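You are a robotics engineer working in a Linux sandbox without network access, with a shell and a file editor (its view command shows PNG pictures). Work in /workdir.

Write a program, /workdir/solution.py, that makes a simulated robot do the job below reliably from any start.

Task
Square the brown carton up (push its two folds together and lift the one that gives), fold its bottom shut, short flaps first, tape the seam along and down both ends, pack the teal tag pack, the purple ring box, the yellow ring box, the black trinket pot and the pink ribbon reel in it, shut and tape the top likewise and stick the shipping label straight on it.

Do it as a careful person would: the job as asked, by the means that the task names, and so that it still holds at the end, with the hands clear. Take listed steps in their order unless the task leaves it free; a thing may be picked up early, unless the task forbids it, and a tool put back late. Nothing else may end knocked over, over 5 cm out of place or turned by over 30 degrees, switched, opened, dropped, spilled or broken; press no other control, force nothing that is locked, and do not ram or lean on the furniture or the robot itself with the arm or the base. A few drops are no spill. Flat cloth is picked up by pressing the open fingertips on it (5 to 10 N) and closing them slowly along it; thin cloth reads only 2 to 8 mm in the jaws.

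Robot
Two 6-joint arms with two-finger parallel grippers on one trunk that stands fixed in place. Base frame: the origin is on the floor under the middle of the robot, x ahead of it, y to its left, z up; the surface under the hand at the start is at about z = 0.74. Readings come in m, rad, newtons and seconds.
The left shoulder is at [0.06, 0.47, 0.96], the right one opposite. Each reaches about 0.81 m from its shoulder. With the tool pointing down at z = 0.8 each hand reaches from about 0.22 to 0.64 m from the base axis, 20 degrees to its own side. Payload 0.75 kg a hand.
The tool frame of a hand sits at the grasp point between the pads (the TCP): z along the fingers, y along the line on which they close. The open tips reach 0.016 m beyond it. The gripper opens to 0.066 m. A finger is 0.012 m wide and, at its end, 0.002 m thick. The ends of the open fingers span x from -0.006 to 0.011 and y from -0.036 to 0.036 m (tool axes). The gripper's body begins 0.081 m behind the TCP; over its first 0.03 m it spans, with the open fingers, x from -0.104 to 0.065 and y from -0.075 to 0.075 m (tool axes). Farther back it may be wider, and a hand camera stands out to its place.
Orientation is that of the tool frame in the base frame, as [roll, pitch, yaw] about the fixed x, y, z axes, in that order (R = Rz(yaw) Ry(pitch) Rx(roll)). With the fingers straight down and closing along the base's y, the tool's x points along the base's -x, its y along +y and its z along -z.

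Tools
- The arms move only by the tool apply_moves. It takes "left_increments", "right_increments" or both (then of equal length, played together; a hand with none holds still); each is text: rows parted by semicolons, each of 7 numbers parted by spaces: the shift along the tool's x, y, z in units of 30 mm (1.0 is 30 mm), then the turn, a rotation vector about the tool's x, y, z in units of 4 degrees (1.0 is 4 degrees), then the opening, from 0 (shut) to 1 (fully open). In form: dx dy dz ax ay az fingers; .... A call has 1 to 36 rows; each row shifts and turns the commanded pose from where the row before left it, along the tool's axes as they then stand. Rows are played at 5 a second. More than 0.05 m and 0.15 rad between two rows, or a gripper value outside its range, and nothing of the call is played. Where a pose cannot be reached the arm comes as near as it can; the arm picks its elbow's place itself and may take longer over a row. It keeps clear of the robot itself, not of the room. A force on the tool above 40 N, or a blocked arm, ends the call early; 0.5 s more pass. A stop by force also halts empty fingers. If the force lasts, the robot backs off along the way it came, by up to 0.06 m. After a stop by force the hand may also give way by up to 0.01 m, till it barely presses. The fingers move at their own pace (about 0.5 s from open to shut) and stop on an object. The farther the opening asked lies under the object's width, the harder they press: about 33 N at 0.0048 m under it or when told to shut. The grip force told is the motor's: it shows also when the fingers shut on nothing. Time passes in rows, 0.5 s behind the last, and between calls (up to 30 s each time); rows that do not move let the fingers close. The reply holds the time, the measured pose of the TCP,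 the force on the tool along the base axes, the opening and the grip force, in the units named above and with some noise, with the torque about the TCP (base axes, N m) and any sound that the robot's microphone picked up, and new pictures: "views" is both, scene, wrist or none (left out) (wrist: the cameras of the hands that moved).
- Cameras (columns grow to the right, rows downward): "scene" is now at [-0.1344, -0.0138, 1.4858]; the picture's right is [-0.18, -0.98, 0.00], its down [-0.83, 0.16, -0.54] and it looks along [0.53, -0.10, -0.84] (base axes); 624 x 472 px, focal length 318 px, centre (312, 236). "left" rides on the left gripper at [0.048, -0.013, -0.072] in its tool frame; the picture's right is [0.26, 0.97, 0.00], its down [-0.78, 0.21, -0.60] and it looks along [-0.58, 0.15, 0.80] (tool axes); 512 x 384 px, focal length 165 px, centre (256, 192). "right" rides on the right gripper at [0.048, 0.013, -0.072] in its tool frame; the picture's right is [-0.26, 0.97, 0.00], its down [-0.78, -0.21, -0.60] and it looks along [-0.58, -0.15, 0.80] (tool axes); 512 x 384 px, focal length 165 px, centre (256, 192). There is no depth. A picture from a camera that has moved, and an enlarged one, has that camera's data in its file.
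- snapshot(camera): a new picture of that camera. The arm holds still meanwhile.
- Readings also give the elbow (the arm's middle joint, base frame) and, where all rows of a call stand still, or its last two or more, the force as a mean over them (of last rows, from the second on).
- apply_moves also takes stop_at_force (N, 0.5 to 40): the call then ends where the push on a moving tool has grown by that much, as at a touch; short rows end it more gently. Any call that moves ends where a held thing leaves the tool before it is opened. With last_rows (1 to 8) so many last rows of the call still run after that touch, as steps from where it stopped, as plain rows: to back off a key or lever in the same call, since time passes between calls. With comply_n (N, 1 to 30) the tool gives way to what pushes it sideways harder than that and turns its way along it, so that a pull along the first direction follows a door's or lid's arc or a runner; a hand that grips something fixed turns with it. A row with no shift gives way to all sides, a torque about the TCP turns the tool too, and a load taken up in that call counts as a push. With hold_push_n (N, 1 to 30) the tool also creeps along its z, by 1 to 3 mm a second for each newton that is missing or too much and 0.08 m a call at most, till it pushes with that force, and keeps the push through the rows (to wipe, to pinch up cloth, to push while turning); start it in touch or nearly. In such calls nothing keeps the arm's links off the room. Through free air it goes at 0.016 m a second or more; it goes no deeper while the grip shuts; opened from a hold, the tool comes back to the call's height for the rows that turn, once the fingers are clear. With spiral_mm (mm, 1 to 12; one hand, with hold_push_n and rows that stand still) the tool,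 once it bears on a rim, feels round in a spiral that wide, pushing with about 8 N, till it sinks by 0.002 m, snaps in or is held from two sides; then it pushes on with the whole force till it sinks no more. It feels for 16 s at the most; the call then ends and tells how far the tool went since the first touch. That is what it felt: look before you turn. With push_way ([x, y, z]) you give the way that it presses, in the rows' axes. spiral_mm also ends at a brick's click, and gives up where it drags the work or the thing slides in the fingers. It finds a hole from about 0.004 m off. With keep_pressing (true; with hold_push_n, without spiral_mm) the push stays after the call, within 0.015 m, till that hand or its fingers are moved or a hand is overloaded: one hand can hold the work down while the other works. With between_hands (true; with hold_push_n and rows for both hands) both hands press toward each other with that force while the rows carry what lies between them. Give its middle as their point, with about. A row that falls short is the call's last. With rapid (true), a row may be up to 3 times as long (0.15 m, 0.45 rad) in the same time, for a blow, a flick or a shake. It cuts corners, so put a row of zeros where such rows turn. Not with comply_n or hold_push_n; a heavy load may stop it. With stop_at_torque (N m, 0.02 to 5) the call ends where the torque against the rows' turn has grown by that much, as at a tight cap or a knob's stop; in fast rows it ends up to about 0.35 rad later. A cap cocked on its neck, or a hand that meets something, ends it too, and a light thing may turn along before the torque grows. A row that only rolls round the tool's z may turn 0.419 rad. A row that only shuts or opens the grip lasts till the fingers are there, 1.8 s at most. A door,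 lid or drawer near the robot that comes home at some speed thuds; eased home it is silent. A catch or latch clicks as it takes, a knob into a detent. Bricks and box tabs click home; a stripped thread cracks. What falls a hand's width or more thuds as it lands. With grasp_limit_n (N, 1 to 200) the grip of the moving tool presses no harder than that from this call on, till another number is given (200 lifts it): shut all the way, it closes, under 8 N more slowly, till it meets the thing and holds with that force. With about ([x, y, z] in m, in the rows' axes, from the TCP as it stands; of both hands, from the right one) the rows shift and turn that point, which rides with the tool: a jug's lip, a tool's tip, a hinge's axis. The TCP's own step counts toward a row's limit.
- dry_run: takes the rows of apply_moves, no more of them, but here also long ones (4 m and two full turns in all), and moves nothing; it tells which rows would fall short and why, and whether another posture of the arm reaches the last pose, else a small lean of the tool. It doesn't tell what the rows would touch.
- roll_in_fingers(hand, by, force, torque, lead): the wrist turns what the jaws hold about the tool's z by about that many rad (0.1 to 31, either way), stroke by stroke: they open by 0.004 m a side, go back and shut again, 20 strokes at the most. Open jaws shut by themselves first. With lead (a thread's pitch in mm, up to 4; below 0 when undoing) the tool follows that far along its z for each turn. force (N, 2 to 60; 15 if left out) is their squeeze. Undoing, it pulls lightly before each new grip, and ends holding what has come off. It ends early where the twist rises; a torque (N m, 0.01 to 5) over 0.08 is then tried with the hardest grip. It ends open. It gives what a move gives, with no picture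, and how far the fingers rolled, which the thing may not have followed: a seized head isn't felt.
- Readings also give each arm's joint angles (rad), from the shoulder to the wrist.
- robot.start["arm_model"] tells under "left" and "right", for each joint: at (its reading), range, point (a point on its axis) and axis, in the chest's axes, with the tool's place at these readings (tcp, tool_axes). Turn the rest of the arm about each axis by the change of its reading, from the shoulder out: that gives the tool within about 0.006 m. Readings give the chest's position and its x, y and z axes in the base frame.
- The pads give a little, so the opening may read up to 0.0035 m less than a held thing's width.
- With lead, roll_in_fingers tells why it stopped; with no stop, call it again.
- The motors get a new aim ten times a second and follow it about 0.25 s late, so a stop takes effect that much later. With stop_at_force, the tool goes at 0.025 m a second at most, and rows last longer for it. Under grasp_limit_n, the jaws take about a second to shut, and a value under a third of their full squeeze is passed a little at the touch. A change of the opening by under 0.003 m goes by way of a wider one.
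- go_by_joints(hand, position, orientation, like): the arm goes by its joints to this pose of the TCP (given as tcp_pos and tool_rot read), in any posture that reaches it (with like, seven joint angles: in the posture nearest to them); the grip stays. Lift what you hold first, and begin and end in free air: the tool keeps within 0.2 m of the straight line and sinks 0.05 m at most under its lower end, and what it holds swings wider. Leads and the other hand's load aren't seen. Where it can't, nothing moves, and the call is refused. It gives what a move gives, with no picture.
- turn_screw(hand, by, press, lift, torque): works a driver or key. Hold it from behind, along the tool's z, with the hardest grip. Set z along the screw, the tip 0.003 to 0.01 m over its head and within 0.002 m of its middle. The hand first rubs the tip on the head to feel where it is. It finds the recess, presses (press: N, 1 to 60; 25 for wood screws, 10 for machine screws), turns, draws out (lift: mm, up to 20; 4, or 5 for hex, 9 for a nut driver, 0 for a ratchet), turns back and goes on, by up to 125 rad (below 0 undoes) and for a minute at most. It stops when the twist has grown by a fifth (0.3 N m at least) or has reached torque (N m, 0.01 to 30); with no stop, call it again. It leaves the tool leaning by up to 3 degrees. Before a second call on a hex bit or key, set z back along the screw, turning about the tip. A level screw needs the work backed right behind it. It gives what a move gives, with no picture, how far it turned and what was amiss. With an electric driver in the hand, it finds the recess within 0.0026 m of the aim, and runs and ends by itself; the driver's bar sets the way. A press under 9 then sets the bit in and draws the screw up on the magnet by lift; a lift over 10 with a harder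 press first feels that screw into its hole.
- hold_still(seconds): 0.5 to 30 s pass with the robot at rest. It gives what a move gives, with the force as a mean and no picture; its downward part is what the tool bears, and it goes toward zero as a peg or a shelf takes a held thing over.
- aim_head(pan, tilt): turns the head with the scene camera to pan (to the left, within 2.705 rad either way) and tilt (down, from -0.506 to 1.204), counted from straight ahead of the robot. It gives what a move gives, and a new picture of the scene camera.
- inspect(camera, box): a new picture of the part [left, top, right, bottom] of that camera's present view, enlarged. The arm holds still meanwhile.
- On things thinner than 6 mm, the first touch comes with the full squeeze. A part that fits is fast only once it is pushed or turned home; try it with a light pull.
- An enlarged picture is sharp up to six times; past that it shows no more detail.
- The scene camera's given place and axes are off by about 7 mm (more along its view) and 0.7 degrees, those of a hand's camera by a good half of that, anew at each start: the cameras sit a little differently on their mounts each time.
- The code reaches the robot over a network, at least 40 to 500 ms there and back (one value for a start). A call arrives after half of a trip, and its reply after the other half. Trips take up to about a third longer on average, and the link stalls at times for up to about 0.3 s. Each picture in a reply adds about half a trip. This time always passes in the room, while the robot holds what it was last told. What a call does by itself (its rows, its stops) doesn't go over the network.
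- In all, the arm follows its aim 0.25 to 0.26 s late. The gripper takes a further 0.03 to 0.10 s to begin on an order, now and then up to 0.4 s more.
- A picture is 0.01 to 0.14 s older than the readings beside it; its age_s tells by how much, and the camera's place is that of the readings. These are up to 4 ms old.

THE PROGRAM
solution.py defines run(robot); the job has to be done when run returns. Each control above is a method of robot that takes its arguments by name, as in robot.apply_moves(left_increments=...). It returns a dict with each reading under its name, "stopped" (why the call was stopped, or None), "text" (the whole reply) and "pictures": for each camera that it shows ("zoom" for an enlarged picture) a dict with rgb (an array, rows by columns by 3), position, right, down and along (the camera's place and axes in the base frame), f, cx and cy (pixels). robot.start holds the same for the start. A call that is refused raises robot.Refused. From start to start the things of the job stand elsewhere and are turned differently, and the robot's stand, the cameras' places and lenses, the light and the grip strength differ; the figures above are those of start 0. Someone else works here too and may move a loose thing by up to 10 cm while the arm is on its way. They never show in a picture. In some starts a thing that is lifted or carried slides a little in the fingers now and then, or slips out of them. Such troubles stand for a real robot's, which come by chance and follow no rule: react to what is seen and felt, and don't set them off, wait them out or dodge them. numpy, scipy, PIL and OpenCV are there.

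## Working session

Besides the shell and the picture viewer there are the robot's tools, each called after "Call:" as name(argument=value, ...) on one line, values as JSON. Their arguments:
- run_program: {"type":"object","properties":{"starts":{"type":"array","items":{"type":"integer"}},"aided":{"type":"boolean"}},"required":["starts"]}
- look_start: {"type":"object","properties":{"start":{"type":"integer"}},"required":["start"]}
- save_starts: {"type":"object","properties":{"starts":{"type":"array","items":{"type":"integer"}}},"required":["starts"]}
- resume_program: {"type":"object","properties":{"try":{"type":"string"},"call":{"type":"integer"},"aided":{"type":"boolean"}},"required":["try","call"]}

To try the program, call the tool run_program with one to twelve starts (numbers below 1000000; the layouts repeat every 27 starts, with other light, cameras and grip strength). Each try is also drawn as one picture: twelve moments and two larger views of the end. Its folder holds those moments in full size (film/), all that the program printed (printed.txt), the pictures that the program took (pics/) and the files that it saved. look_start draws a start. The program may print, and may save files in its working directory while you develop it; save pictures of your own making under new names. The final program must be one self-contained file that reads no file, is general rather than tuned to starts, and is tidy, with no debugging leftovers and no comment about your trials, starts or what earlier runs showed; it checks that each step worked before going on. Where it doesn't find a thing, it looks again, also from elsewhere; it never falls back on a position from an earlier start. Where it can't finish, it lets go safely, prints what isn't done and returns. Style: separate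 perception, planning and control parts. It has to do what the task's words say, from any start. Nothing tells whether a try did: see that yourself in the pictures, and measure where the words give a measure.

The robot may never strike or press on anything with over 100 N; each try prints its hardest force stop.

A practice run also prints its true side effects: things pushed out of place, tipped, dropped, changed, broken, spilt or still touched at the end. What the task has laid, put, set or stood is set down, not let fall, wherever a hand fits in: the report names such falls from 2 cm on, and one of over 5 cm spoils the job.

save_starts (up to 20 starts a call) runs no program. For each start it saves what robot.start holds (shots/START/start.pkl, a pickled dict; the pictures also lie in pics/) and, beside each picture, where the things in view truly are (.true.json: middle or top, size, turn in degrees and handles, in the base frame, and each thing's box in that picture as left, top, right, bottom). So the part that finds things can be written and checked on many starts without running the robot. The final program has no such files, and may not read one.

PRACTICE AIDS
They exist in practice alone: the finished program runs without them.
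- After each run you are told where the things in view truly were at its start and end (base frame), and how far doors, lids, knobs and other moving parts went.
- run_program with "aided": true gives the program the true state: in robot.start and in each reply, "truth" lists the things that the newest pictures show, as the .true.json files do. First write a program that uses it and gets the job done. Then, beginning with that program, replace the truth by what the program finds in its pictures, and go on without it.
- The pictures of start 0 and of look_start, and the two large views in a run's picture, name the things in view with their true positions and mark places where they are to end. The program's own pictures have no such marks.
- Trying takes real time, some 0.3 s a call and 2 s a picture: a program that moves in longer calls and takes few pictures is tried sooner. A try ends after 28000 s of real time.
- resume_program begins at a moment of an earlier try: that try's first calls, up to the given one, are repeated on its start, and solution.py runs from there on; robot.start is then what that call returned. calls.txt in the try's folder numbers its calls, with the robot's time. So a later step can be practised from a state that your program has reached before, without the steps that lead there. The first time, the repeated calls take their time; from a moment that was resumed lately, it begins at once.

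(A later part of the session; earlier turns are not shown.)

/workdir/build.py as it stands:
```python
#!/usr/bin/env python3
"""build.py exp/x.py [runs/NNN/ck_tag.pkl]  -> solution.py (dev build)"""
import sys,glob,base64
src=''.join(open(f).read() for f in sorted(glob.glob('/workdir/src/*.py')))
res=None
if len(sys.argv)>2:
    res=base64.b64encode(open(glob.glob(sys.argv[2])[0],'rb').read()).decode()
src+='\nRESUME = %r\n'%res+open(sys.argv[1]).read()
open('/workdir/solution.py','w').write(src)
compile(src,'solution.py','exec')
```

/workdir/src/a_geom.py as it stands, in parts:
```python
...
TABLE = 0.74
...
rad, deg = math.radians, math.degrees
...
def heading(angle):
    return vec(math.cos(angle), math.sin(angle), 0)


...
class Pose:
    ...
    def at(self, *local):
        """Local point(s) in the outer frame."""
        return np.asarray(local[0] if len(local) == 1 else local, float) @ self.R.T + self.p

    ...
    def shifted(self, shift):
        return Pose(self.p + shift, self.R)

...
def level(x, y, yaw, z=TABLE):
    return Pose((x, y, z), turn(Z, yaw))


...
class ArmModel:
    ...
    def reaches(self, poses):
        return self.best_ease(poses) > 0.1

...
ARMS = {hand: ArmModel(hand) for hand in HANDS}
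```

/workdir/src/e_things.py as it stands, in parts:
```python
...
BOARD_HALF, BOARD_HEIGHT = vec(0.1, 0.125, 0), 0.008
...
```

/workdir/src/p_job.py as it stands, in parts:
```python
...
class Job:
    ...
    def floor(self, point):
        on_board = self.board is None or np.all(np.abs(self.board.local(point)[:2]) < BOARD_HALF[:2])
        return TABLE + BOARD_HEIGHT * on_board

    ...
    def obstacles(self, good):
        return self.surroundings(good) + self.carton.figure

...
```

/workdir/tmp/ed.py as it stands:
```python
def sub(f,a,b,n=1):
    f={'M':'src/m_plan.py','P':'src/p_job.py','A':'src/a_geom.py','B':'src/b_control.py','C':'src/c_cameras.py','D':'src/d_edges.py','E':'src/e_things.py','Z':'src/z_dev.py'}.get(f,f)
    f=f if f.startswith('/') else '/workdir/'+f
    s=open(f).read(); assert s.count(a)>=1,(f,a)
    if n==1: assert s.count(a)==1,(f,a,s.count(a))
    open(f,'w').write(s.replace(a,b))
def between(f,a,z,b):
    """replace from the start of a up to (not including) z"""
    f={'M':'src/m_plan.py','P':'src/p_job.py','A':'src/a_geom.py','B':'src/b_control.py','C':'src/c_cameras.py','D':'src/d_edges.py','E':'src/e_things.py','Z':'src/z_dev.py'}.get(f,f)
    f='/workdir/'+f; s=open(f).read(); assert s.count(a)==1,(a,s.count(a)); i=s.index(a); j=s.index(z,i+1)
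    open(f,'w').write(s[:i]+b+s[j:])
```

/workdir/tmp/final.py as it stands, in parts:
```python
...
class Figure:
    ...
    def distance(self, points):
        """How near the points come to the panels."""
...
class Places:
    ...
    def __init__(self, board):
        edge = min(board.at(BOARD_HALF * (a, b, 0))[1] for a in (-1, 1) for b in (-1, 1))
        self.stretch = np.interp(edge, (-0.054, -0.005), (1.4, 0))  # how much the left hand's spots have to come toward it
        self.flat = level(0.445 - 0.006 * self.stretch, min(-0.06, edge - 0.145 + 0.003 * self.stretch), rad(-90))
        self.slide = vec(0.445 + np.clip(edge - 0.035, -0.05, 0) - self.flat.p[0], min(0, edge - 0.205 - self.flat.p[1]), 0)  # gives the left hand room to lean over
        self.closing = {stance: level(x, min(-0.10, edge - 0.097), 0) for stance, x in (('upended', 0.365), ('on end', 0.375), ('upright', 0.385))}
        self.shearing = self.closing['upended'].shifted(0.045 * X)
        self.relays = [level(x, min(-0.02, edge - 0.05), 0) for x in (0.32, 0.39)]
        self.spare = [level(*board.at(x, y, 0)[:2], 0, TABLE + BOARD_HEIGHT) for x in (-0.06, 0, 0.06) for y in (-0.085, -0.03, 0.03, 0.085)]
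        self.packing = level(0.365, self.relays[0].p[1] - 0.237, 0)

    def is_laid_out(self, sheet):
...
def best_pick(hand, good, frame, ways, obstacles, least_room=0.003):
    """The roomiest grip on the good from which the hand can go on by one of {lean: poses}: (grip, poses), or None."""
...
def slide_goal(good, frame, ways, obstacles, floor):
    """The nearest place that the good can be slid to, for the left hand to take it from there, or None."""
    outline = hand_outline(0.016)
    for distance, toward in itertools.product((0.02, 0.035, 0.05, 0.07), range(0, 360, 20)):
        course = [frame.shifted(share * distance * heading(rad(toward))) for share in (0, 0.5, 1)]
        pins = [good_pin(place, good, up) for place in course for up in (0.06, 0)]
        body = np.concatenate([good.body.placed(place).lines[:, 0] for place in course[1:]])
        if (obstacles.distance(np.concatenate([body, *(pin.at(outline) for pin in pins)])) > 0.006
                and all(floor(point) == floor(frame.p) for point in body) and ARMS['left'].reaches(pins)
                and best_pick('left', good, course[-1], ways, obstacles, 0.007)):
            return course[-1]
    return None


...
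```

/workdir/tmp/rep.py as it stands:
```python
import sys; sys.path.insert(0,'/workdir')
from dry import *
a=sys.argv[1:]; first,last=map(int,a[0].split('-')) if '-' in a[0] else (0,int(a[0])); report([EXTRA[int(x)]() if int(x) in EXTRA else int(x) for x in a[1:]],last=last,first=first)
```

```bash
cd /workdir && python3 - <<'EOF'
import sys; sys.path.insert(0,'tmp')
from ed import *
sub('M',"""    for distance, toward in itertools.product((0.02, 0.035, 0.05, 0.07), range(0, 360, 20)):
        course = [frame.shifted(share * distance * heading(rad(toward))) for share in (0, 0.5, 1)]
""","""    for distance, toward in itertools.product((0.02, 0.035, 0.05, 0.07, 0.085), range(0, 360, 10)):
        way = heading(rad(toward))
        course = [frame.shifted(share * distance * way) for share in (0, 0.5, 1)]
""")
sub('M',"""        if (obstacles.distance(np.concatenate([body, *(pin.at(outline) for pin in pins)])) > 0.006
                and all(floor(point) == floor(frame.p) for point in body) and ARMS['left'].reaches(pins)
                and best_pick(""","""        if (max(map(floor, body)) == floor(frame.p) == floor(course[-1].p + 0.03 * way)
                and obstacles.distance(np.concatenate([body, *(pin.at(outline) for pin in pins)])) > 0.006
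                and ARMS['left'].reaches(pins) and best_pick(""")
sub('M',"""        self.spare = [level(*board.at(x, y, 0)[:2], 0, TABLE + BOARD_HEIGHT) for x in (-0.06, 0, 0.06) for y in (-0.085, -0.03, 0.03, 0.085)]
""","""        self.spare = [level(*board.at(x, y, 0)[:2], 0, TABLE + BOARD_HEIGHT) for x in (-0.06, 0, 0.06) for y in (-0.085, -0.03, 0.03, 0.085)]
        self.spare += [level(x, 2 * board.p[1] - edge + 0.05, 0) for x in (0.38, 0.48)]
""")
EOF
pkill -f rep.py; (nohup python3 -u tmp/rep.py 6-10 0 1 2 3 4 5 6 7 8 9 10 11 12 13  > tmp/h1.txt 2>&1 &) ; time python3 tmp/rep.py 6-10 22 21 14 15 16 17 18 19 20 23 24 25 26 2>&1 | cut -c1-170 | tail -60; cat tmp/h1.txt | cut -c1-170
```

```text
  slide [0.   0.07 0.  ]
22 edge 0.012 t 322
  slide [-0.009  0.049  0.   ]
21 edge 0.062 t 345
14 edge 0.048 t 292
15 edge 0.023 t 295
16 edge 0.012 t 292
17 edge -0.038 t 264
18 edge 0.011 t 265
19 edge 0.107 t 323
20 edge -0.040 t 236
23 edge 0.012 t 292
24 edge 0.112 t 321
25 edge 0.058 t 320
26 edge 0.061 t 320
slide_good:upri l span 0.011  starts [22]
move_good/take:upri l feeder 0.007 finger line807 starts [22, 17, 25, 19, 21]
slide_good:upri l feeder 0.011 finger line763 starts [21]
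move_good/take:upri l goods 0.008 finger line807 starts [19, 21, 26, 25]
0 edge 0.012 t 292
1 edge 0.058 t 321
2 edge 0.024 t 323
3 edge -0.005 t 267
4 edge 0.108 t 322
  slide [-0.003  0.02   0.   ]
5 edge 0.112 t 348
6 edge 0.062 t 321
7 edge 0.112 t 322
8 edge 0.109 t 325
9 edge 0.112 t 321
10 edge 0.036 t 323
11 edge 0.063 t 320
real	1m52.977s
user	1m50.445s
sys	0m1.699s
```

```bash
cd /workdir && python3 tmp/rep.py 99 24 2>&1 | cut -c1-170 | tail -40; cp -r src tmp/src_1305; ./build.py exp/all.py; cat exp/all.py
```

```text
24 edge 0.112 t 1435
swing right q4 0.000 [   8.   -8.  146. -131.    4.  -43.] starts [24]
take_gun:lyin r q4 0.078  starts [24]
put_gun_back:lyin r q4 0.032  starts [24]
crease_short_flaps:upen hands 0.008 line434 starts [24]
swing left q4 0.000 [ -63.   22.   91. -123.  -17.  125.] starts [24]
tape/take_gun:upen r q4 0.009  starts [24]
tape/put_gun_back:upen r q4 0.089  starts [24]
crease_short_flaps:upri hands 0.008 line434 starts [24]
tape/take_gun:upri r q4 0.078  starts [24]
tape/put_gun_back:upri r q4 0.089  starts [24]
stick_label/take_label:upri l feeder 0.000 finger line902 starts [24]
def run(robot):
    carry_on(begin(robot), 13, troubles=5)
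```

Call:
run_program(starts=[43,48,49,51,27,29,33,36,40,18,28,32], aided=true)

```text
start 43: the program ran to its end; ended at 1308 s after 672 calls; force stops 0; side effects: none; picture: runs/090_start43/film.png
truly, at the start (base frame, m): brown carton middle [0.454, -0.202, 0.742], turned -97.0 degrees; teal tag pack middle [0.49, 0.112, 0.76], turned -90.0 degrees; brown carton inside top [0.415, -0.197, 0.818], turned -97.0 degrees; purple ring box middle [0.319, 0.162, 0.768], turned -90.0 degrees; yellow ring box middle [0.319, 0.062, 0.768], turned -90.0 degrees; black trinket pot middle [0.406, 0.162, 0.771], turned -90.0 degrees; pink ribbon reel middle [0.406, 0.062, 0.761], turned -90.0 degrees; shipping label middle [0.64, 0.119, 0.815], turned -99.0 degrees; brown carton front bottom flap middle [0.371, -0.192, 0.742], turned to 0.0 degrees (shut 90.0, open 0.0); brown carton left bottom flap middle [0.379, -0.157, 0.748], turned to 0.0 degrees (shut 90.0, open 0.0); black work board middle [0.404, 0.112, 0.744], turned -90.0 degrees; brown carton back bottom flap middle [0.353, -0.34, 0.751], turned to 0.0 degrees (shut 90.0, open 0.0); brown carton left wall middle [0.458, -0.167, 0.748], turned to 2.0 degrees (shut 90.0, open 0.0); brown carton back wall middle [0.436, -0.35, 0.751], turned to 178.0 degrees (shut 90.0, open 0.0); brown carton left top flap middle [0.538, -0.176, 0.748], turned to 0.0 degrees (shut 90.0, open 0.0); brown carton front top flap middle [0.537, -0.212, 0.742], turned to 0.0 degrees (shut 90.0, open 0.0)
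truly, at the end (base frame, m): brown carton middle [0.387, -0.021, 0.787], turned -5.0 degrees; shipping label middle [0.382, -0.071, 0.835], turned -95.0 degrees; red tape gun middle [0.491, -0.532, 0.769], turned -7.0 degrees; brown carton back wall middle [0.38, -0.175, 0.787], turned to 92.4 degrees (shut 90.0, open 0.0); brown carton back top flap middle [0.383, -0.137, 0.833], turned to 89.7 degrees (shut 90.0, open 0.0)
truly, parts that move: brown carton front bottom flap turns from 90 (shut) to 0 (open) degrees: 0 at the start, -69.1 to 90.6 on the way, 90 at the end; brown carton left bottom flap turns from 90 (shut) to 0 (open) degrees: 0 at the start, -42.9 to 123 on the way, 89.7 at the end; brown carton back bottom flap turns from 90 (shut) to 0 (open) degrees: 0 at the start, -97.3 to 90.3 on the way, 90 at the end; brown carton left wall turns from 90 (shut) to 0 (open) degrees: 2 at the start, 2 to 135 on the way, 87.6 at the end; brown carton back wall turns from 90 (shut) to 0 (open) degrees: 178 at the start, 45 to 178 on the way, 92.4 at the end; brown carton left top flap turns from 90 (shut) to 0 (open) degrees: 0 at the start, -60 to 117.9 on the way, 89.9 at the end; brown carton front top flap turns from 90 (shut) to 0 (open) degrees: 0 at the start, -99.6 to 90.7 on the way, 90.2 at the end; brown carton back top flap turns from 90 (shut) to 0 (open) degrees: 0 at the start, -94.6 to 90.3 on the way, 89.7 at the end
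ALL DONE

start 48: the program ran to its end; ended at 1439 s after 730 calls; force stops 0; side effects: none; picture: runs/090_start48/film.png
truly, at the start (base frame, m): teal tag pack middle [0.54, 0.162, 0.76], turned -90.0 degrees; brown carton inside top [0.365, -0.083, 0.818], turned -82.0 degrees; purple ring box middle [0.369, 0.212, 0.768], turned -90.0 degrees; yellow ring box middle [0.369, 0.112, 0.768], turned -90.0 degrees; black trinket pot middle [0.456, 0.212, 0.771], turned -90.0 degrees; pink ribbon reel middle [0.456, 0.112, 0.761], turned -90.0 degrees; shipping label middle [0.638, 0.165, 0.815], turned -86.0 degrees; brown carton front bottom flap middle [0.321, -0.089, 0.742], turned to 0.0 degrees (shut 90.0, open 0.0); brown carton left bottom flap middle [0.321, -0.054, 0.748], turned to 0.0 degrees (shut 90.0, open 0.0); brown carton back bottom flap middle [0.342, -0.238, 0.751], turned to 0.0 degrees (shut 90.0, open 0.0); brown carton left wall middle [0.4, -0.043, 0.748], turned to 2.0 degrees (shut 90.0, open 0.0); brown carton back wall middle [0.425, -0.226, 0.751], turned to 178.0 degrees (shut 90.0, open 0.0); brown carton left top flap middle [0.479, -0.032, 0.748], turned to 0.0 degrees (shut 90.0, open 0.0); brown carton front top flap middle [0.488, -0.067, 0.742], turned to 0.0 degrees (shut 90.0, open 0.0); brown carton back top flap middle [0.508, -0.215, 0.751], turned to 0.0 degrees (shut 90.0, open 0.0); black work board middle [0.454, 0.162, 0.744], turned -90.0 degrees
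truly, at the end (base frame, m): brown carton middle [0.376, -0.006, 0.787], turned -6.0 degrees; shipping label middle [0.372, -0.056, 0.835], turned -97.0 degrees; red tape gun middle [0.535, -0.466, 0.769], turned -3.0 degrees; brown carton back wall middle [0.365, -0.159, 0.787], turned to 92.6 degrees (shut 90.0, open 0.0)
truly, parts that move: brown carton front bottom flap turns from 90 (shut) to 0 (open) degrees: 0 at the start, -68.3 to 90.6 on the way, 90 at the end; brown carton left bottom flap turns from 90 (shut) to 0 (open) degrees: 0 at the start, -45.9 to 122.5 on the way, 89.7 at the end; brown carton back bottom flap turns from 90 (shut) to 0 (open) degrees: 0 at the start, -97.9 to 90.4 on the way, 90 at the end; brown carton left wall turns from 90 (shut) to 0 (open) degrees: 2 at the start, 2 to 135 on the way, 87.4 at the end; brown carton back wall turns from 90 (shut) to 0 (open) degrees: 178 at the start, 45 to 178 on the way, 92.6 at the end; brown carton left top flap turns from 90 (shut) to 0 (open) degrees: 0 at the start, -60.1 to 116.7 on the way, 89.9 at the end; brown carton front top flap turns from 90 (shut) to 0 (open) degrees: 0 at the start, -100.3 to 90.6 on the way, 90.3 at the end; brown carton back top flap turns from 90 (shut) to 0 (open) degrees: 0 at the start, -99 to 90.3 on the way, 90 at the end
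ALL DONE

start 49: the program ran to its end; ended at 1808 s after 767 calls; force stops 0; side effects: none; picture: runs/090_start49/film.png
truly, at the start (base frame, m): brown carton middle [0.484, -0.179, 0.742], turned -81.0 degrees; teal tag pack middle [0.54, 0.112, 0.76], turned -90.0 degrees; brown carton inside top [0.445, -0.185, 0.818], turned -81.0 degrees; purple ring box middle [0.369, 0.162, 0.768], turned -90.0 degrees; yellow ring box middle [0.369, 0.062, 0.768], turned -90.0 degrees; black trinket pot middle [0.456, 0.162, 0.771], turned -90.0 degrees; pink ribbon reel middle [0.456, 0.062, 0.761], turned -90.0 degrees; shipping label middle [0.636, 0.115, 0.815], turned -95.0 degrees; black work board middle [0.454, 0.112, 0.744], turned -90.0 degrees; brown carton left bottom flap middle [0.4, -0.157, 0.748], turned to 0.0 degrees (shut 90.0, open 0.0); brown carton front bottom flap middle [0.401, -0.192, 0.742], turned to 0.0 degrees (shut 90.0, open 0.0); brown carton left wall middle [0.479, -0.144, 0.748], turned to 2.0 degrees (shut 90.0, open 0.0); brown carton back bottom flap middle [0.426, -0.34, 0.751], turned to 0.0 degrees (shut 90.0, open 0.0); brown carton left top flap middle [0.557, -0.131, 0.748], turned to 0.0 degrees (shut 90.0, open 0.0); brown carton back wall middle [0.508, -0.327, 0.751], turned to 178.0 degrees (shut 90.0, open 0.0); brown carton front top flap middle [0.567, -0.165, 0.742], turned to 0.0 degrees (shut 90.0, open 0.0)
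truly, at the end (base frame, m): brown carton middle [0.384, -0.031, 0.787], turned -4.0 degrees; shipping label middle [0.382, -0.078, 0.835], turned -93.0 degrees; brown carton back wall middle [0.379, -0.185, 0.787], turned to 92.6 degrees (shut 90.0, open 0.0); brown carton back top flap middle [0.382, -0.147, 0.833], turned to 89.9 degrees (shut 90.0, open 0.0)
truly, parts that move: brown carton left bottom flap turns from 90 (shut) to 0 (open) degrees: 0 at the start, -45.8 to 119.4 on the way, 89.7 at the end; brown carton front bottom flap turns from 90 (shut) to 0 (open) degrees: 0 at the start, -67.5 to 90.7 on the way, 90 at the end; brown carton left wall turns from 90 (shut) to 0 (open) degrees: 2 at the start, 2 to 135 on the way, 87.4 at the end; brown carton back bottom flap turns from 90 (shut) to 0 (open) degrees: 0 at the start, -95.1 to 90.3 on the way, 90 at the end; brown carton left top flap turns from 90 (shut) to 0 (open) degrees: 0 at the start, -56.9 to 119 on the way, 89.9 at the end; brown carton back wall turns from 90 (shut) to 0 (open) degrees: 178 at the start, 45 to 178 on the way, 92.6 at the end; brown carton front top flap turns from 90 (shut) to 0 (open) degrees: 0 at the start, -99.2 to 90.4 on the way, 90.2 at the end; brown carton back top flap turns from 90 (shut) to 0 (open) degrees: 0 at the start, -96.4 to 90.3 on the way, 89.9 at the end
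NOT DONE put the tape gun back

start 51: the program ran to its end; ended at 1366 s after 699 calls; force stops 0; side effects: none; picture: runs/090_start51/film.png
truly, at the start (base frame, m): brown carton middle [0.432, -0.053, 0.742], turned -95.0 degrees; teal tag pack middle [0.49, 0.212, 0.76], turned -90.0 degrees; brown carton inside top [0.392, -0.05, 0.818], turned -95.0 degrees; purple ring box middle [0.319, 0.262, 0.768], turned -90.0 degrees; yellow ring box middle [0.319, 0.162, 0.768], turned -90.0 degrees; black trinket pot middle [0.406, 0.262, 0.771], turned -90.0 degrees; pink ribbon reel middle [0.406, 0.162, 0.761], turned -90.0 degrees; shipping label middle [0.624, 0.216, 0.815], turned -85.0 degrees; brown carton left bottom flap middle [0.355, -0.011, 0.748], turned to 0.0 degrees (shut 90.0, open 0.0); brown carton front bottom flap middle [0.348, -0.046, 0.742], turned to 0.0 degrees (shut 90.0, open 0.0); brown carton back bottom flap middle [0.336, -0.195, 0.751], turned to 0.0 degrees (shut 90.0, open 0.0); brown carton left wall middle [0.435, -0.018, 0.748], turned to 2.0 degrees (shut 90.0, open 0.0); black work board middle [0.404, 0.212, 0.744], turned -90.0 degrees; brown carton back wall middle [0.42, -0.202, 0.751], turned to 178.0 degrees (shut 90.0, open 0.0); brown carton left top flap middle [0.514, -0.024, 0.748], turned to 0.0 degrees (shut 90.0, open 0.0); brown carton front top flap middle [0.516, -0.059, 0.742], turned to 0.0 degrees (shut 90.0, open 0.0)
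truly, at the end (base frame, m): brown carton middle [0.399, -0.018, 0.787], turned -4.0 degrees; shipping label middle [0.397, -0.066, 0.835], turned -93.0 degrees; red tape gun middle [0.478, -0.415, 0.769], turned -4.0 degrees; brown carton back wall middle [0.395, -0.172, 0.787], turned to 92.6 degrees (shut 90.0, open 0.0)
truly, parts that move: brown carton left bottom flap turns from 90 (shut) to 0 (open) degrees: 0 at the start, -45.4 to 120.7 on the way, 89.7 at the end; brown carton front bottom flap turns from 90 (shut) to 0 (open) degrees: 0 at the start, -67.1 to 90.6 on the way, 90 at the end; brown carton back bottom flap turns from 90 (shut) to 0 (open) degrees: 0 at the start, -97.3 to 90.3 on the way, 90 at the end; brown carton left wall turns from 90 (shut) to 0 (open) degrees: 2 at the start, 2 to 135 on the way, 87.4 at the end; brown carton back wall turns from 90 (shut) to 0 (open) degrees: 178 at the start, 45 to 178 on the way, 92.6 at the end; brown carton left top flap turns from 90 (shut) to 0 (open) degrees: 0 at the start, -58.4 to 117.8 on the way, 89.9 at the end; brown carton front top flap turns from 90 (shut) to 0 (open) degrees: 0 at the start, -101.8 to 90.4 on the way, 90.3 at the end; brown carton back top flap turns from 90 (shut) to 0 (open) degrees: 0 at the start, -98 to 90.3 on the way, 89.8 at the end
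ALL DONE

start 27: the program ran to its end; ended at 1540 s after 769 calls; force stops 1, the hardest at 41 N; side effects: none; picture: runs/090_start27/film.png
truly, at the start (base frame, m): brown carton middle [0.386, -0.152, 0.742], turned -96.0 degrees; teal tag pack middle [0.49, 0.112, 0.76], turned -90.0 degrees; brown carton inside top [0.346, -0.148, 0.818], turned -96.0 degrees; purple ring box middle [0.319, 0.162, 0.768], turned -90.0 degrees; yellow ring box middle [0.319, 0.062, 0.768], turned -90.0 degrees; black trinket pot middle [0.406, 0.162, 0.771], turned -90.0 degrees; pink ribbon reel middle [0.406, 0.062, 0.761], turned -90.0 degrees; shipping label middle [0.627, 0.111, 0.815], turned -84.0 degrees; black work board middle [0.404, 0.112, 0.744], turned -90.0 degrees; brown carton left wall middle [0.389, -0.117, 0.748], turned to 2.0 degrees (shut 90.0, open 0.0); brown carton back wall middle [0.37, -0.301, 0.751], turned to 178.0 degrees (shut 90.0, open 0.0); brown carton front bottom flap middle [0.302, -0.143, 0.742], turned to 0.0 degrees (shut 90.0, open 0.0); brown carton left bottom flap middle [0.31, -0.109, 0.748], turned to 0.0 degrees (shut 90.0, open 0.0); brown carton back bottom flap middle [0.286, -0.292, 0.751], turned to 0.0 degrees (shut 90.0, open 0.0); brown carton front top flap middle [0.469, -0.161, 0.742], turned to 0.0 degrees (shut 90.0, open 0.0); brown carton left top flap middle [0.469, -0.126, 0.748], turned to 0.0 degrees (shut 90.0, open 0.0)
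truly, at the end (base frame, m): brown carton middle [0.386, -0.018, 0.787], turned -4.0 degrees; shipping label middle [0.383, -0.067, 0.835], turned -94.0 degrees; red tape gun middle [0.489, -0.554, 0.769], turned -2.0 degrees; brown carton back wall middle [0.382, -0.171, 0.787], turned to 92.5 degrees (shut 90.0, open 0.0)
truly, parts that move: brown carton left wall turns from 90 (shut) to 0 (open) degrees: 2 at the start, 2 to 135 on the way, 87.5 at the end; brown carton back wall turns from 90 (shut) to 0 (open) degrees: 178 at the start, 45 to 178 on the way, 92.5 at the end; brown carton front bottom flap turns from 90 (shut) to 0 (open) degrees: 0 at the start, -65.4 to 90.6 on the way, 90 at the end; brown carton left bottom flap turns from 90 (shut) to 0 (open) degrees: 0 at the start, -45.1 to 119.4 on the way, 89.7 at the end; brown carton back bottom flap turns from 90 (shut) to 0 (open) degrees: 0 at the start, -99.3 to 90.3 on the way, 90 at the end; brown carton front top flap turns from 90 (shut) to 0 (open) degrees: 0 at the start, -103.2 to 90.6 on the way, 90.3 at the end; brown carton left top flap turns from 90 (shut) to 0 (open) degrees: 0 at the start, -57.7 to 118.3 on the way, 90 at the end; brown carton back top flap turns from 90 (shut) to 0 (open) degrees: 0 at the start, -99.2 to 90.3 on the way, 90 at the end
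ALL DONE

start 29: the program ran to its end; ended at 1650 s after 752 calls; force stops 0; side effects: none; picture: runs/090_start29/film.png
truly, at the start (base frame, m): teal tag pack middle [0.377, 0.068, 0.76], turned 177.0 degrees; brown carton inside top [0.423, -0.145, 0.818], turned -116.0 degrees; purple ring box middle [0.435, 0.236, 0.768], turned 177.0 degrees; yellow ring box middle [0.335, 0.241, 0.768], turned 177.0 degrees; black trinket pot middle [0.431, 0.149, 0.771], turned 177.0 degrees; pink ribbon reel middle [0.331, 0.154, 0.761], turned 177.0 degrees; shipping label middle [0.59, 0.075, 0.815], turned -90.0 degrees; brown carton left bottom flap middle [0.402, -0.096, 0.748], turned to 0.0 degrees (shut 90.0, open 0.0); brown carton front bottom flap middle [0.383, -0.126, 0.742], turned to 0.0 degrees (shut 90.0, open 0.0); brown carton left wall middle [0.474, -0.131, 0.748], turned to 2.0 degrees (shut 90.0, open 0.0); brown carton back bottom flap middle [0.317, -0.261, 0.751], turned to 0.0 degrees (shut 90.0, open 0.0); brown carton back wall middle [0.393, -0.297, 0.751], turned to 178.0 degrees (shut 90.0, open 0.0); brown carton left top flap middle [0.545, -0.166, 0.748], turned to 0.0 degrees (shut 90.0, open 0.0); brown carton front top flap middle [0.534, -0.199, 0.742], turned to 0.0 degrees (shut 90.0, open 0.0); brown carton back top flap middle [0.468, -0.334, 0.751], turned to 0.0 degrees (shut 90.0, open 0.0); black work board middle [0.381, 0.154, 0.744], turned 177.0 degrees
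truly, at the end (base frame, m): brown carton middle [0.388, -0.015, 0.787], turned -5.0 degrees; shipping label middle [0.383, -0.061, 0.835], turned -95.0 degrees; red tape gun middle [0.491, -0.506, 0.769], turned -8.0 degrees; brown carton back wall middle [0.378, -0.168, 0.787], turned to 91.4 degrees (shut 90.0, open 0.0)
truly, parts that move: brown carton left bottom flap turns from 90 (shut) to 0 (open) degrees: 0 at the start, -43.5 to 122.5 on the way, 89.7 at the end; brown carton front bottom flap turns from 90 (shut) to 0 (open) degrees: 0 at the start, -67 to 90.7 on the way, 90 at the end; brown carton left wall turns from 90 (shut) to 0 (open) degrees: 2 at the start, 2 to 135 on the way, 88.6 at the end; brown carton back bottom flap turns from 90 (shut) to 0 (open) degrees: 0 at the start, -97.7 to 90.3 on the way, 90 at the end; brown carton back wall turns from 90 (shut) to 0 (open) degrees: 178 at the start, 45 to 178 on the way, 91.4 at the end; brown carton left top flap turns from 90 (shut) to 0 (open) degrees: 0 at the start, -58.1 to 120 on the way, 89.9 at the end; brown carton front top flap turns from 90 (shut) to 0 (open) degrees: 0 at the start, -103.8 to 90.3 on the way, 90.3 at the end; brown carton back top flap turns from 90 (shut) to 0 (open) degrees: 0 at the start, -96.7 to 90.3 on the way, 89.7 at the end
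ALL DONE

start 33: the program ran to its end; ended at 1285 s after 705 calls; force stops 0; side effects: none; picture: runs/090_start33/film.png
truly, at the start (base frame, m): teal tag pack middle [0.54, 0.162, 0.76], turned -90.0 degrees; brown carton inside top [0.43, -0.107, 0.818], turned -80.0 degrees; purple ring box middle [0.369, 0.212, 0.768], turned -90.0 degrees; yellow ring box middle [0.369, 0.112, 0.768], turned -90.0 degrees; black trinket pot middle [0.456, 0.212, 0.771], turned -90.0 degrees; pink ribbon reel middle [0.456, 0.112, 0.761], turned -90.0 degrees; shipping label middle [0.663, 0.187, 0.815], turned -96.0 degrees; brown carton left bottom flap middle [0.384, -0.079, 0.748], turned to 0.0 degrees (shut 90.0, open 0.0); brown carton front bottom flap middle [0.387, -0.114, 0.742], turned to 0.0 degrees (shut 90.0, open 0.0); black work board middle [0.454, 0.162, 0.744], turned -90.0 degrees; brown carton back bottom flap middle [0.413, -0.262, 0.751], turned to 0.0 degrees (shut 90.0, open 0.0); brown carton left wall middle [0.463, -0.065, 0.748], turned to 2.0 degrees (shut 90.0, open 0.0); brown carton back wall middle [0.495, -0.248, 0.751], turned to 178.0 degrees (shut 90.0, open 0.0); brown carton left top flap middle [0.542, -0.051, 0.748], turned to 0.0 degrees (shut 90.0, open 0.0); brown carton front top flap middle [0.552, -0.085, 0.742], turned to 0.0 degrees (shut 90.0, open 0.0); brown carton back top flap middle [0.578, -0.233, 0.751], turned to 0.0 degrees (shut 90.0, open 0.0)
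truly, at the end (base frame, m): brown carton middle [0.384, -0.036, 0.787], turned -2.0 degrees; shipping label middle [0.383, -0.085, 0.835], turned -92.0 degrees; red tape gun middle [0.522, -0.494, 0.769], turned -1.0 degrees; brown carton back wall middle [0.384, -0.189, 0.787], turned to 92.6 degrees (shut 90.0, open 0.0); brown carton back top flap middle [0.386, -0.151, 0.833], turned to 89.8 degrees (shut 90.0, open 0.0)
truly, parts that move: brown carton left bottom flap turns from 90 (shut) to 0 (open) degrees: 0 at the start, -46.5 to 121.9 on the way, 89.7 at the end; brown carton front bottom flap turns from 90 (shut) to 0 (open) degrees: 0 at the start, -70.5 to 90.6 on the way, 90 at the end; brown carton back bottom flap turns from 90 (shut) to 0 (open) degrees: 0 at the start, -96.3 to 90.4 on the way, 90 at the end; brown carton left wall turns from 90 (shut) to 0 (open) degrees: 2 at the start, 2 to 135 on the way, 87.4 at the end; brown carton back wall turns from 90 (shut) to 0 (open) degrees: 178 at the start, 45 to 178 on the way, 92.6 at the end; brown carton left top flap turns from 90 (shut) to 0 (open) degrees: 0 at the start, -55.9 to 116.7 on the way, 89.9 at the end; brown carton front top flap turns from 90 (shut) to 0 (open) degrees: 0 at the start, -101.5 to 90.3 on the way, 90.2 at the end; brown carton back top flap turns from 90 (shut) to 0 (open) degrees: 0 at the start, -99.8 to 90.3 on the way, 89.8 at the end
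ALL DONE

start 36: the program ran to its end; ended at 1294 s after 698 calls; force stops 0; side effects: none; picture: runs/090_start36/film.png
truly, at the start (base frame, m): brown carton middle [0.412, -0.042, 0.742], turned -113.0 degrees; teal tag pack middle [0.49, 0.212, 0.76], turned -90.0 degrees; brown carton inside top [0.376, -0.026, 0.818], turned -113.0 degrees; purple ring box middle [0.319, 0.262, 0.768], turned -90.0 degrees; yellow ring box middle [0.319, 0.162, 0.768], turned -90.0 degrees; black trinket pot middle [0.406, 0.262, 0.771], turned -90.0 degrees; pink ribbon reel middle [0.406, 0.162, 0.761], turned -90.0 degrees; shipping label middle [0.637, 0.219, 0.815], turned -94.0 degrees; black work board middle [0.404, 0.212, 0.744], turned -90.0 degrees; yellow t-shirt middle [0.586, 0.399, 0.773]; label feeder middle [0.663, 0.217, 0.777], turned -94.0 degrees; brown carton back bottom flap middle [0.277, -0.148, 0.751], turned to 0.0 degrees (shut 90.0, open 0.0); brown carton front bottom flap middle [0.335, -0.009, 0.742], turned to 0.0 degrees (shut 90.0, open 0.0); brown carton back wall middle [0.354, -0.18, 0.751], turned to 178.0 degrees (shut 90.0, open 0.0); brown carton left bottom flap middle [0.352, 0.022, 0.748], turned to 0.0 degrees (shut 90.0, open 0.0); brown carton left wall middle [0.426, -0.009, 0.748], turned to 2.0 degrees (shut 90.0, open 0.0)
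truly, at the end (base frame, m): brown carton middle [0.387, -0.019, 0.787], turned -5.0 degrees; shipping label middle [0.384, -0.069, 0.835], turned -95.0 degrees; red tape gun middle [0.498, -0.438, 0.769], turned -3.0 degrees; brown carton back wall middle [0.379, -0.173, 0.787], turned to 92.5 degrees (shut 90.0, open 0.0); black work board middle [0.404, 0.212, 0.744], turned -90.0 degrees
truly, parts that move: brown carton back bottom flap turns from 90 (shut) to 0 (open) degrees: 0 at the start, -92.2 to 90.3 on the way, 90 at the end; brown carton front bottom flap turns from 90 (shut) to 0 (open) degrees: 0 at the start, -70.5 to 90.5 on the way, 90 at the end; brown carton back wall turns from 90 (shut) to 0 (open) degrees: 178 at the start, 45 to 178 on the way, 92.5 at the end; brown carton left bottom flap turns from 90 (shut) to 0 (open) degrees: 0 at the start, -43.2 to 119.4 on the way, 89.7 at the end; brown carton left wall turns from 90 (shut) to 0 (open) degrees: 2 at the start, 2 to 135 on the way, 87.5 at the end; brown carton back top flap turns from 90 (shut) to 0 (open) degrees: 0 at the start, -96.7 to 90.3 on the way, 90 at the end; brown carton front top flap turns from 90 (shut) to 0 (open) degrees: 0 at the start, -98.9 to 90.3 on the way, 90.3 at the end; brown carton left top flap turns from 90 (shut) to 0 (open) degrees: 0 at the start, -58.6 to 117.5 on the way, 89.9 at the end
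ALL DONE

start 40: the program ran to its end; ended at 1423 s after 750 calls; force stops 0; side effects: none; picture: runs/090_start40/film.png
truly, at the start (base frame, m): brown carton middle [0.471, -0.209, 0.742], turned -88.0 degrees; teal tag pack middle [0.49, 0.112, 0.76], turned -90.0 degrees; brown carton inside top [0.432, -0.21, 0.818], turned -88.0 degrees; purple ring box middle [0.319, 0.162, 0.768], turned -90.0 degrees; yellow ring box middle [0.319, 0.062, 0.768], turned -90.0 degrees; black trinket pot middle [0.406, 0.162, 0.771], turned -90.0 degrees; pink ribbon reel middle [0.406, 0.062, 0.761], turned -90.0 degrees; shipping label middle [0.618, 0.087, 0.815], turned -90.0 degrees; black work board middle [0.404, 0.112, 0.744], turned -90.0 degrees; brown carton back bottom flap middle [0.392, -0.361, 0.751], turned to 0.0 degrees (shut 90.0, open 0.0); brown carton back wall middle [0.476, -0.359, 0.751], turned to 178.0 degrees (shut 90.0, open 0.0); brown carton front bottom flap middle [0.387, -0.211, 0.742], turned to 0.0 degrees (shut 90.0, open 0.0); brown carton left bottom flap middle [0.39, -0.176, 0.748], turned to 0.0 degrees (shut 90.0, open 0.0); brown carton left wall middle [0.47, -0.174, 0.748], turned to 2.0 degrees (shut 90.0, open 0.0); brown carton back top flap middle [0.559, -0.356, 0.751], turned to 0.0 degrees (shut 90.0, open 0.0); label feeder middle [0.644, 0.087, 0.777], turned -90.0 degrees
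truly, at the end (base frame, m): brown carton middle [0.388, -0.022, 0.787], turned -6.0 degrees; shipping label middle [0.386, -0.07, 0.835], turned -95.0 degrees; red tape gun middle [0.477, -0.538, 0.769], turned -1.0 degrees; brown carton back wall middle [0.379, -0.175, 0.787], turned to 92.6 degrees (shut 90.0, open 0.0)
truly, parts that move: brown carton back bottom flap turns from 90 (shut) to 0 (open) degrees: 0 at the start, -95 to 90.3 on the way, 90 at the end; brown carton back wall turns from 90 (shut) to 0 (open) degrees: 178 at the start, 45 to 178 on the way, 92.6 at the end; brown carton front bottom flap turns from 90 (shut) to 0 (open) degrees: 0 at the start, -69.1 to 90.5 on the way, 90 at the end; brown carton left bottom flap turns from 90 (shut) to 0 (open) degrees: 0 at the start, -45.7 to 119.5 on the way, 89.7 at the end; brown carton left wall turns from 90 (shut) to 0 (open) degrees: 2 at the start, 2 to 135 on the way, 87.4 at the end; brown carton back top flap turns from 90 (shut) to 0 (open) degrees: 0 at the start, -97.3 to 90.3 on the way, 89.9 at the end; brown carton left top flap turns from 90 (shut) to 0 (open) degrees: 0 at the start, -57.9 to 120.2 on the way, 89.9 at the end; brown carton front top flap turns from 90 (shut) to 0 (open) degrees: 0 at the start, -101 to 90.3 on the way, 90.2 at the end
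ALL DONE

start 18: the program ran to its end; ended at 1338 s after 666 calls; force stops 0; side effects: none; picture: runs/090_start18/film.png
truly, at the start (base frame, m): brown carton middle [0.427, -0.148, 0.742], turned -92.0 degrees; teal tag pack middle [0.484, 0.114, 0.76], turned -89.0 degrees; brown carton inside top [0.388, -0.147, 0.818], turned -92.0 degrees; purple ring box middle [0.312, 0.161, 0.768], turned -89.0 degrees; yellow ring box middle [0.314, 0.061, 0.768], turned -89.0 degrees; black trinket pot middle [0.399, 0.163, 0.771], turned -89.0 degrees; pink ribbon reel middle [0.401, 0.063, 0.761], turned -89.0 degrees; shipping label middle [0.649, 0.077, 0.815], turned -84.0 degrees; brown carton front bottom flap middle [0.344, -0.145, 0.742], turned to 0.0 degrees (shut 90.0, open 0.0); brown carton left bottom flap middle [0.349, -0.11, 0.748], turned to 0.0 degrees (shut 90.0, open 0.0); brown carton left wall middle [0.429, -0.113, 0.748], turned to 2.0 degrees (shut 90.0, open 0.0); brown carton back bottom flap middle [0.338, -0.295, 0.751], turned to 0.0 degrees (shut 90.0, open 0.0); brown carton back wall middle [0.421, -0.298, 0.751], turned to 178.0 degrees (shut 90.0, open 0.0); black work board middle [0.398, 0.113, 0.744], turned -89.0 degrees; brown carton front top flap middle [0.511, -0.152, 0.742], turned to 0.0 degrees (shut 90.0, open 0.0); brown carton left top flap middle [0.509, -0.116, 0.748], turned to 0.0 degrees (shut 90.0, open 0.0)
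truly, at the end (base frame, m): brown carton middle [0.397, -0.033, 0.787], turned -4.0 degrees; shipping label middle [0.398, -0.083, 0.835], turned -94.0 degrees; red tape gun middle [0.497, -0.536, 0.769], turned -4.0 degrees; brown carton back wall middle [0.394, -0.186, 0.787], turned to 92.6 degrees (shut 90.0, open 0.0); brown carton back top flap middle [0.396, -0.148, 0.833], turned to 89.7 degrees (shut 90.0, open 0.0)
truly, parts that move: brown carton front bottom flap turns from 90 (shut) to 0 (open) degrees: 0 at the start, -70 to 90.5 on the way, 90 at the end; brown carton left bottom flap turns from 90 (shut) to 0 (open) degrees: 0 at the start, -46 to 118.7 on the way, 89.7 at the end; brown carton left wall turns from 90 (shut) to 0 (open) degrees: 2 at the start, 2 to 135 on the way, 87.4 at the end; brown carton back bottom flap turns from 90 (shut) to 0 (open) degrees: 0 at the start, -96.5 to 90.4 on the way, 90 at the end; brown carton back wall turns from 90 (shut) to 0 (open) degrees: 178 at the start, 45 to 178 on the way, 92.6 at the end; brown carton front top flap turns from 90 (shut) to 0 (open) degrees: 0 at the start, -101.7 to 90.3 on the way, 90.2 at the end; brown carton left top flap turns from 90 (shut) to 0 (open) degrees: 0 at the start, -60.1 to 121.1 on the way, 89.9 at the end; brown carton back top flap turns from 90 (shut) to 0 (open) degrees: 0 at the start, -99.2 to 90.3 on the way, 89.7 at the end
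ALL DONE

start 28: the program ran to its end; ended at 1292 s after 729 calls; force stops 0; side effects: ring yellow broken; picture: runs/090_start28/film.png
truly, at the start (base frame, m): brown carton middle [0.441, -0.111, 0.742], turned -62.0 degrees; teal tag pack middle [0.533, 0.158, 0.76], turned -90.0 degrees; brown carton inside top [0.406, -0.13, 0.818], turned -62.0 degrees; purple ring box middle [0.362, 0.207, 0.768], turned -90.0 degrees; yellow ring box middle [0.362, 0.107, 0.768], turned -90.0 degrees; black trinket pot middle [0.449, 0.208, 0.771], turned -90.0 degrees; pink ribbon reel middle [0.449, 0.108, 0.761], turned -90.0 degrees; shipping label middle [0.657, 0.11, 0.815], turned -68.0 degrees; brown carton left bottom flap middle [0.354, -0.118, 0.748], turned to 0.0 degrees (shut 90.0, open 0.0); brown carton front bottom flap middle [0.367, -0.151, 0.742], turned to 0.0 degrees (shut 90.0, open 0.0); brown carton left wall middle [0.424, -0.08, 0.748], turned to 2.0 degrees (shut 90.0, open 0.0); black work board middle [0.447, 0.158, 0.744], turned -90.0 degrees; brown carton left top flap middle [0.495, -0.043, 0.748], turned to 0.0 degrees (shut 90.0, open 0.0); brown carton back bottom flap middle [0.437, -0.283, 0.751], turned to 0.0 degrees (shut 90.0, open 0.0); brown carton front top flap middle [0.515, -0.072, 0.742], turned to 0.0 degrees (shut 90.0, open 0.0); brown carton back wall middle [0.511, -0.244, 0.751], turned to 178.0 degrees (shut 90.0, open 0.0)
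truly, at the end (base frame, m): brown carton middle [0.374, -0.02, 0.787], turned -5.0 degrees; shipping label middle [0.368, -0.066, 0.835], turned -95.0 degrees; red tape gun middle [0.536, -0.434, 0.769], turned -4.0 degrees; brown carton back wall middle [0.367, -0.174, 0.787], turned to 92.6 degrees (shut 90.0, open 0.0)
truly, parts that move: brown carton left bottom flap turns from 90 (shut) to 0 (open) degrees: 0 at the start, -45.6 to 122.8 on the way, 89.7 at the end; brown carton front bottom flap turns from 90 (shut) to 0 (open) degrees: 0 at the start, -69.4 to 90.5 on the way, 90 at the end; brown carton left wall turns from 90 (shut) to 0 (open) degrees: 2 at the start, 2 to 135 on the way, 87.4 at the end; brown carton left top flap turns from 90 (shut) to 0 (open) degrees: 0 at the start, -54.8 to 115.6 on the way, 90 at the end; brown carton back bottom flap turns from 90 (shut) to 0 (open) degrees: 0 at the start, -98 to 90.3 on the way, 90 at the end; brown carton front top flap turns from 90 (shut) to 0 (open) degrees: 0 at the start, -103.2 to 90.5 on the way, 90.3 at the end; brown carton back wall turns from 90 (shut) to 0 (open) degrees: 178 at the start, 45 to 178 on the way, 92.6 at the end; brown carton back top flap turns from 90 (shut) to 0 (open) degrees: 0 at the start, -98.9 to 90.3 on the way, 89.9 at the end
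ALL DONE

start 32: the program ran to its end; ended at 1562 s after 721 calls; force stops 0; side effects: none; picture: runs/090_start32/film.png
truly, at the start (base frame, m): teal tag pack middle [0.49, 0.212, 0.76], turned -90.0 degrees; brown carton inside top [0.441, -0.024, 0.818], turned -119.0 degrees; purple ring box middle [0.319, 0.262, 0.768], turned -90.0 degrees; yellow ring box middle [0.319, 0.162, 0.768], turned -90.0 degrees; black trinket pot middle [0.406, 0.262, 0.771], turned -90.0 degrees; pink ribbon reel middle [0.406, 0.162, 0.761], turned -90.0 degrees; shipping label middle [0.597, 0.226, 0.815], turned -97.0 degrees; brown carton back bottom flap middle [0.33, -0.134, 0.751], turned to 0.0 degrees (shut 90.0, open 0.0); brown carton front bottom flap middle [0.402, -0.003, 0.742], turned to 0.0 degrees (shut 90.0, open 0.0); brown carton left bottom flap middle [0.422, 0.026, 0.748], turned to 0.0 degrees (shut 90.0, open 0.0); black work board middle [0.404, 0.212, 0.744], turned -90.0 degrees; brown carton back wall middle [0.404, -0.174, 0.751], turned to 178.0 degrees (shut 90.0, open 0.0); brown carton left wall middle [0.492, -0.012, 0.748], turned to 2.0 degrees (shut 90.0, open 0.0); brown carton back top flap middle [0.477, -0.215, 0.751], turned to 0.0 degrees (shut 90.0, open 0.0); brown carton front top flap middle [0.549, -0.083, 0.742], turned to 0.0 degrees (shut 90.0, open 0.0); brown carton left top flap middle [0.562, -0.05, 0.748], turned to 0.0 degrees (shut 90.0, open 0.0)
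truly, at the end (base frame, m): brown carton middle [0.378, -0.024, 0.787], turned 1.0 degrees; shipping label middle [0.378, -0.076, 0.835], turned -89.0 degrees; red tape gun middle [0.48, -0.444, 0.769], turned 1.0 degrees; brown carton back wall middle [0.387, -0.177, 0.787], turned to 92.6 degrees (shut 90.0, open 0.0)
truly, parts that move: brown carton back bottom flap turns from 90 (shut) to 0 (open) degrees: 0 at the start, -99.6 to 90.3 on the way, 90 at the end; brown carton front bottom flap turns from 90 (shut) to 0 (open) degrees: 0 at the start, -65.1 to 90.6 on the way, 90 at the end; brown carton left bottom flap turns from 90 (shut) to 0 (open) degrees: 0 at the start, -44.6 to 120.7 on the way, 89.7 at the end; brown carton back wall turns from 90 (shut) to 0 (open) degrees: 178 at the start, 45 to 178 on the way, 92.6 at the end; brown carton left wall turns from 90 (shut) to 0 (open) degrees: 2 at the start, 2 to 135 on the way, 87.4 at the end; brown carton back top flap turns from 90 (shut) to 0 (open) degrees: 0 at the start, -99.8 to 90.3 on the way, 90 at the end; brown carton front top flap turns from 90 (shut) to 0 (open) degrees: 0 at the start, -102.9 to 90.5 on the way, 90.2 at the end; brown carton left top flap turns from 90 (shut) to 0 (open) degrees: 0 at the start, -59.5 to 119.5 on the way, 89.9 at the end
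ALL DONE
```

```bash
cd /workdir; for f in runs/090_start*/log.txt; do echo "$f $(grep '== step' $f|tail -1)"; grep -E "^(Trying|Withdraw|The |NOT|ALL)|BACK|ASTRAY|MISS|heard" $f| grep -v TEXT | grep -v snap| cut -c1-170 | uniq -c; done
```

```text
runs/090_start18/log.txt == step 14 call 664 t 1332 end
      1 Trying again, as the pink ribbon reel is no longer where it was seen.
      1 The label lies 1 degrees askew, 3 mm from its spot.
      1 ALL DONE
runs/090_start27/log.txt == step 14 call 767 t 1534 end
      1   ASTRAY #46 range(0, 9) {'left': (array([-0.94,  1.08,  0.86, -0.08,  0.72,  0.15]), array([-1.02,  1.03,  0.94, -0.01,  0.66,  0.05]), array([ 0.406, -0.093,  0.769]), 
      1 Trying again, as a move ended early: stopped in row 3 (right hand): the force on the tool passed its limit at 41 N (the readings are from after the stop); the commanded p
      1   MISS left 0.021 [ 0.3068 -0.0898  0.9255] [ 0.3183 -0.0776  0.9123]
      1 The tape has gaps on the seam.
      1 The label lies 0 degrees askew, 3 mm from its spot.
      1 ALL DONE
runs/090_start28/log.txt == step 14 call 727 t 1287 end
      1   #433 heard: crack
      1 Trying again, as the black trinket pot is no longer where it was seen.
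      1 The label lies 0 degrees askew, 5 mm from its spot.
      1 ALL DONE
runs/090_start29/log.txt == step 14 call 750 t 1643 end
      1   ASTRAY #177 range(0, 14) {'right': (array([-0.15, -0.07,  2.48,  2.04,  0.02,  1.06]), array([-0.15,  0.14,  2.42,  1.8 ,  0.02,  1.3 ]), array([ 0.433, -0.523,  0.832]
      1 Trying again, as a move ended early: stopped in row 8 (right hand): the held thing left the tool; the commanded pose is now the measured one.
      1   MISS left 0.043 [0.4154 0.0688 1.1154] [0.41   0.0742 1.1573]
      1   ASTRAY #660 range(0, 36) {'left': (array([ 0.28, -0.71,  2.27, -0.02,  1.49,  0.28]), array([ 0.3 , -0.72,  2.28, -0.03,  1.49,  0.3 ]), array([0.22 , 0.514, 1.028]), a
      1 Trying again, as a move ended early: the arm did not follow.
      1 The label lies 0 degrees askew, 2 mm from its spot.
      1 ALL DONE
runs/090_start32/log.txt == step 14 call 719 t 1557 end
      1 Trying again, as go_by_joints was refused: it found no way there; nothing moved.
      1 Trying again, as the teal tag pack is no longer where it was seen.
      1 The label lies 0 degrees askew, 5 mm from its spot.
      1 ALL DONE
runs/090_start33/log.txt == step 14 call 703 t 1280 end
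      1 The label lies 0 degrees askew, 2 mm from its spot.
      1 ALL DONE
runs/090_start36/log.txt == step 14 call 696 t 1289 end
      1 The label lies 2 degrees askew, 4 mm from its spot.
      1 ALL DONE
runs/090_start40/log.txt == step 14 call 748 t 1418 end
      1 The tape has gaps on the seam.
      1 The label lies 0 degrees askew, 1 mm from its spot.
      1 ALL DONE
runs/090_start43/log.txt == step 14 call 670 t 1303 end
      1 The label lies 0 degrees askew, 3 mm from its spot.
      1 ALL DONE
runs/090_start48/log.txt == step 14 call 728 t 1434 end
      1 Trying again, as a flap is not in the fingers.
      2 Trying again, as the teal tag pack is no longer where it was seen.
      1 Trying again, as the purple ring box is no longer where it was seen.
      1   MISS left 0.019 [ 0.2995 -0.0885  0.9255] [ 0.3087 -0.0762  0.9146]
      1 The label lies 1 degrees askew, 2 mm from its spot.
      1 ALL DONE
runs/090_start49/log.txt == step 13 call 767 t 1808 end
      1   MISS left 0.024 [ 0.3014 -0.088   0.9255] [ 0.3111 -0.0728  0.9098]
      1   ASTRAY #632 range(0, 14) {'right': (array([-0.14,  0.44,  2.22,  2.35,  0.13,  0.65]), array([-0.14,  0.34,  2.25,  2.38,  0.13,  0.62]), array([ 0.492, -0.513,  0.81 ]
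      1 Trying again, as a move ended early: stopped in row 11 (right hand): the held thing left the tool; the commanded pose is now the measured one.
      1 The label lies 1 degrees askew, 1 mm from its spot.
      1   ASTRAY #726 range(36, 72) {'right': (array([-0.13,  0.33,  2.12,  0.03,  0.59, -0.18]), array([-0.1 ,  0.31,  1.49,  0.1 ,  0.76, -0.18]), array([ 0.609, -0.51 ,  0.994
      1 Trying again, as a move ended early: stopped in row 13 (right hand): the held thing left the tool; the commanded pose is now the measured one.
      3 Trying again, as the tape gun is not to be seen.
      1 NOT DONE put the tape gun back
runs/090_start51/log.txt == step 14 call 697 t 1361 end
      1 Trying again, as the pink ribbon reel is no longer where it was seen.
      1 The label lies 0 degrees askew, 1 mm from its spot.
      1 ALL DONE
```

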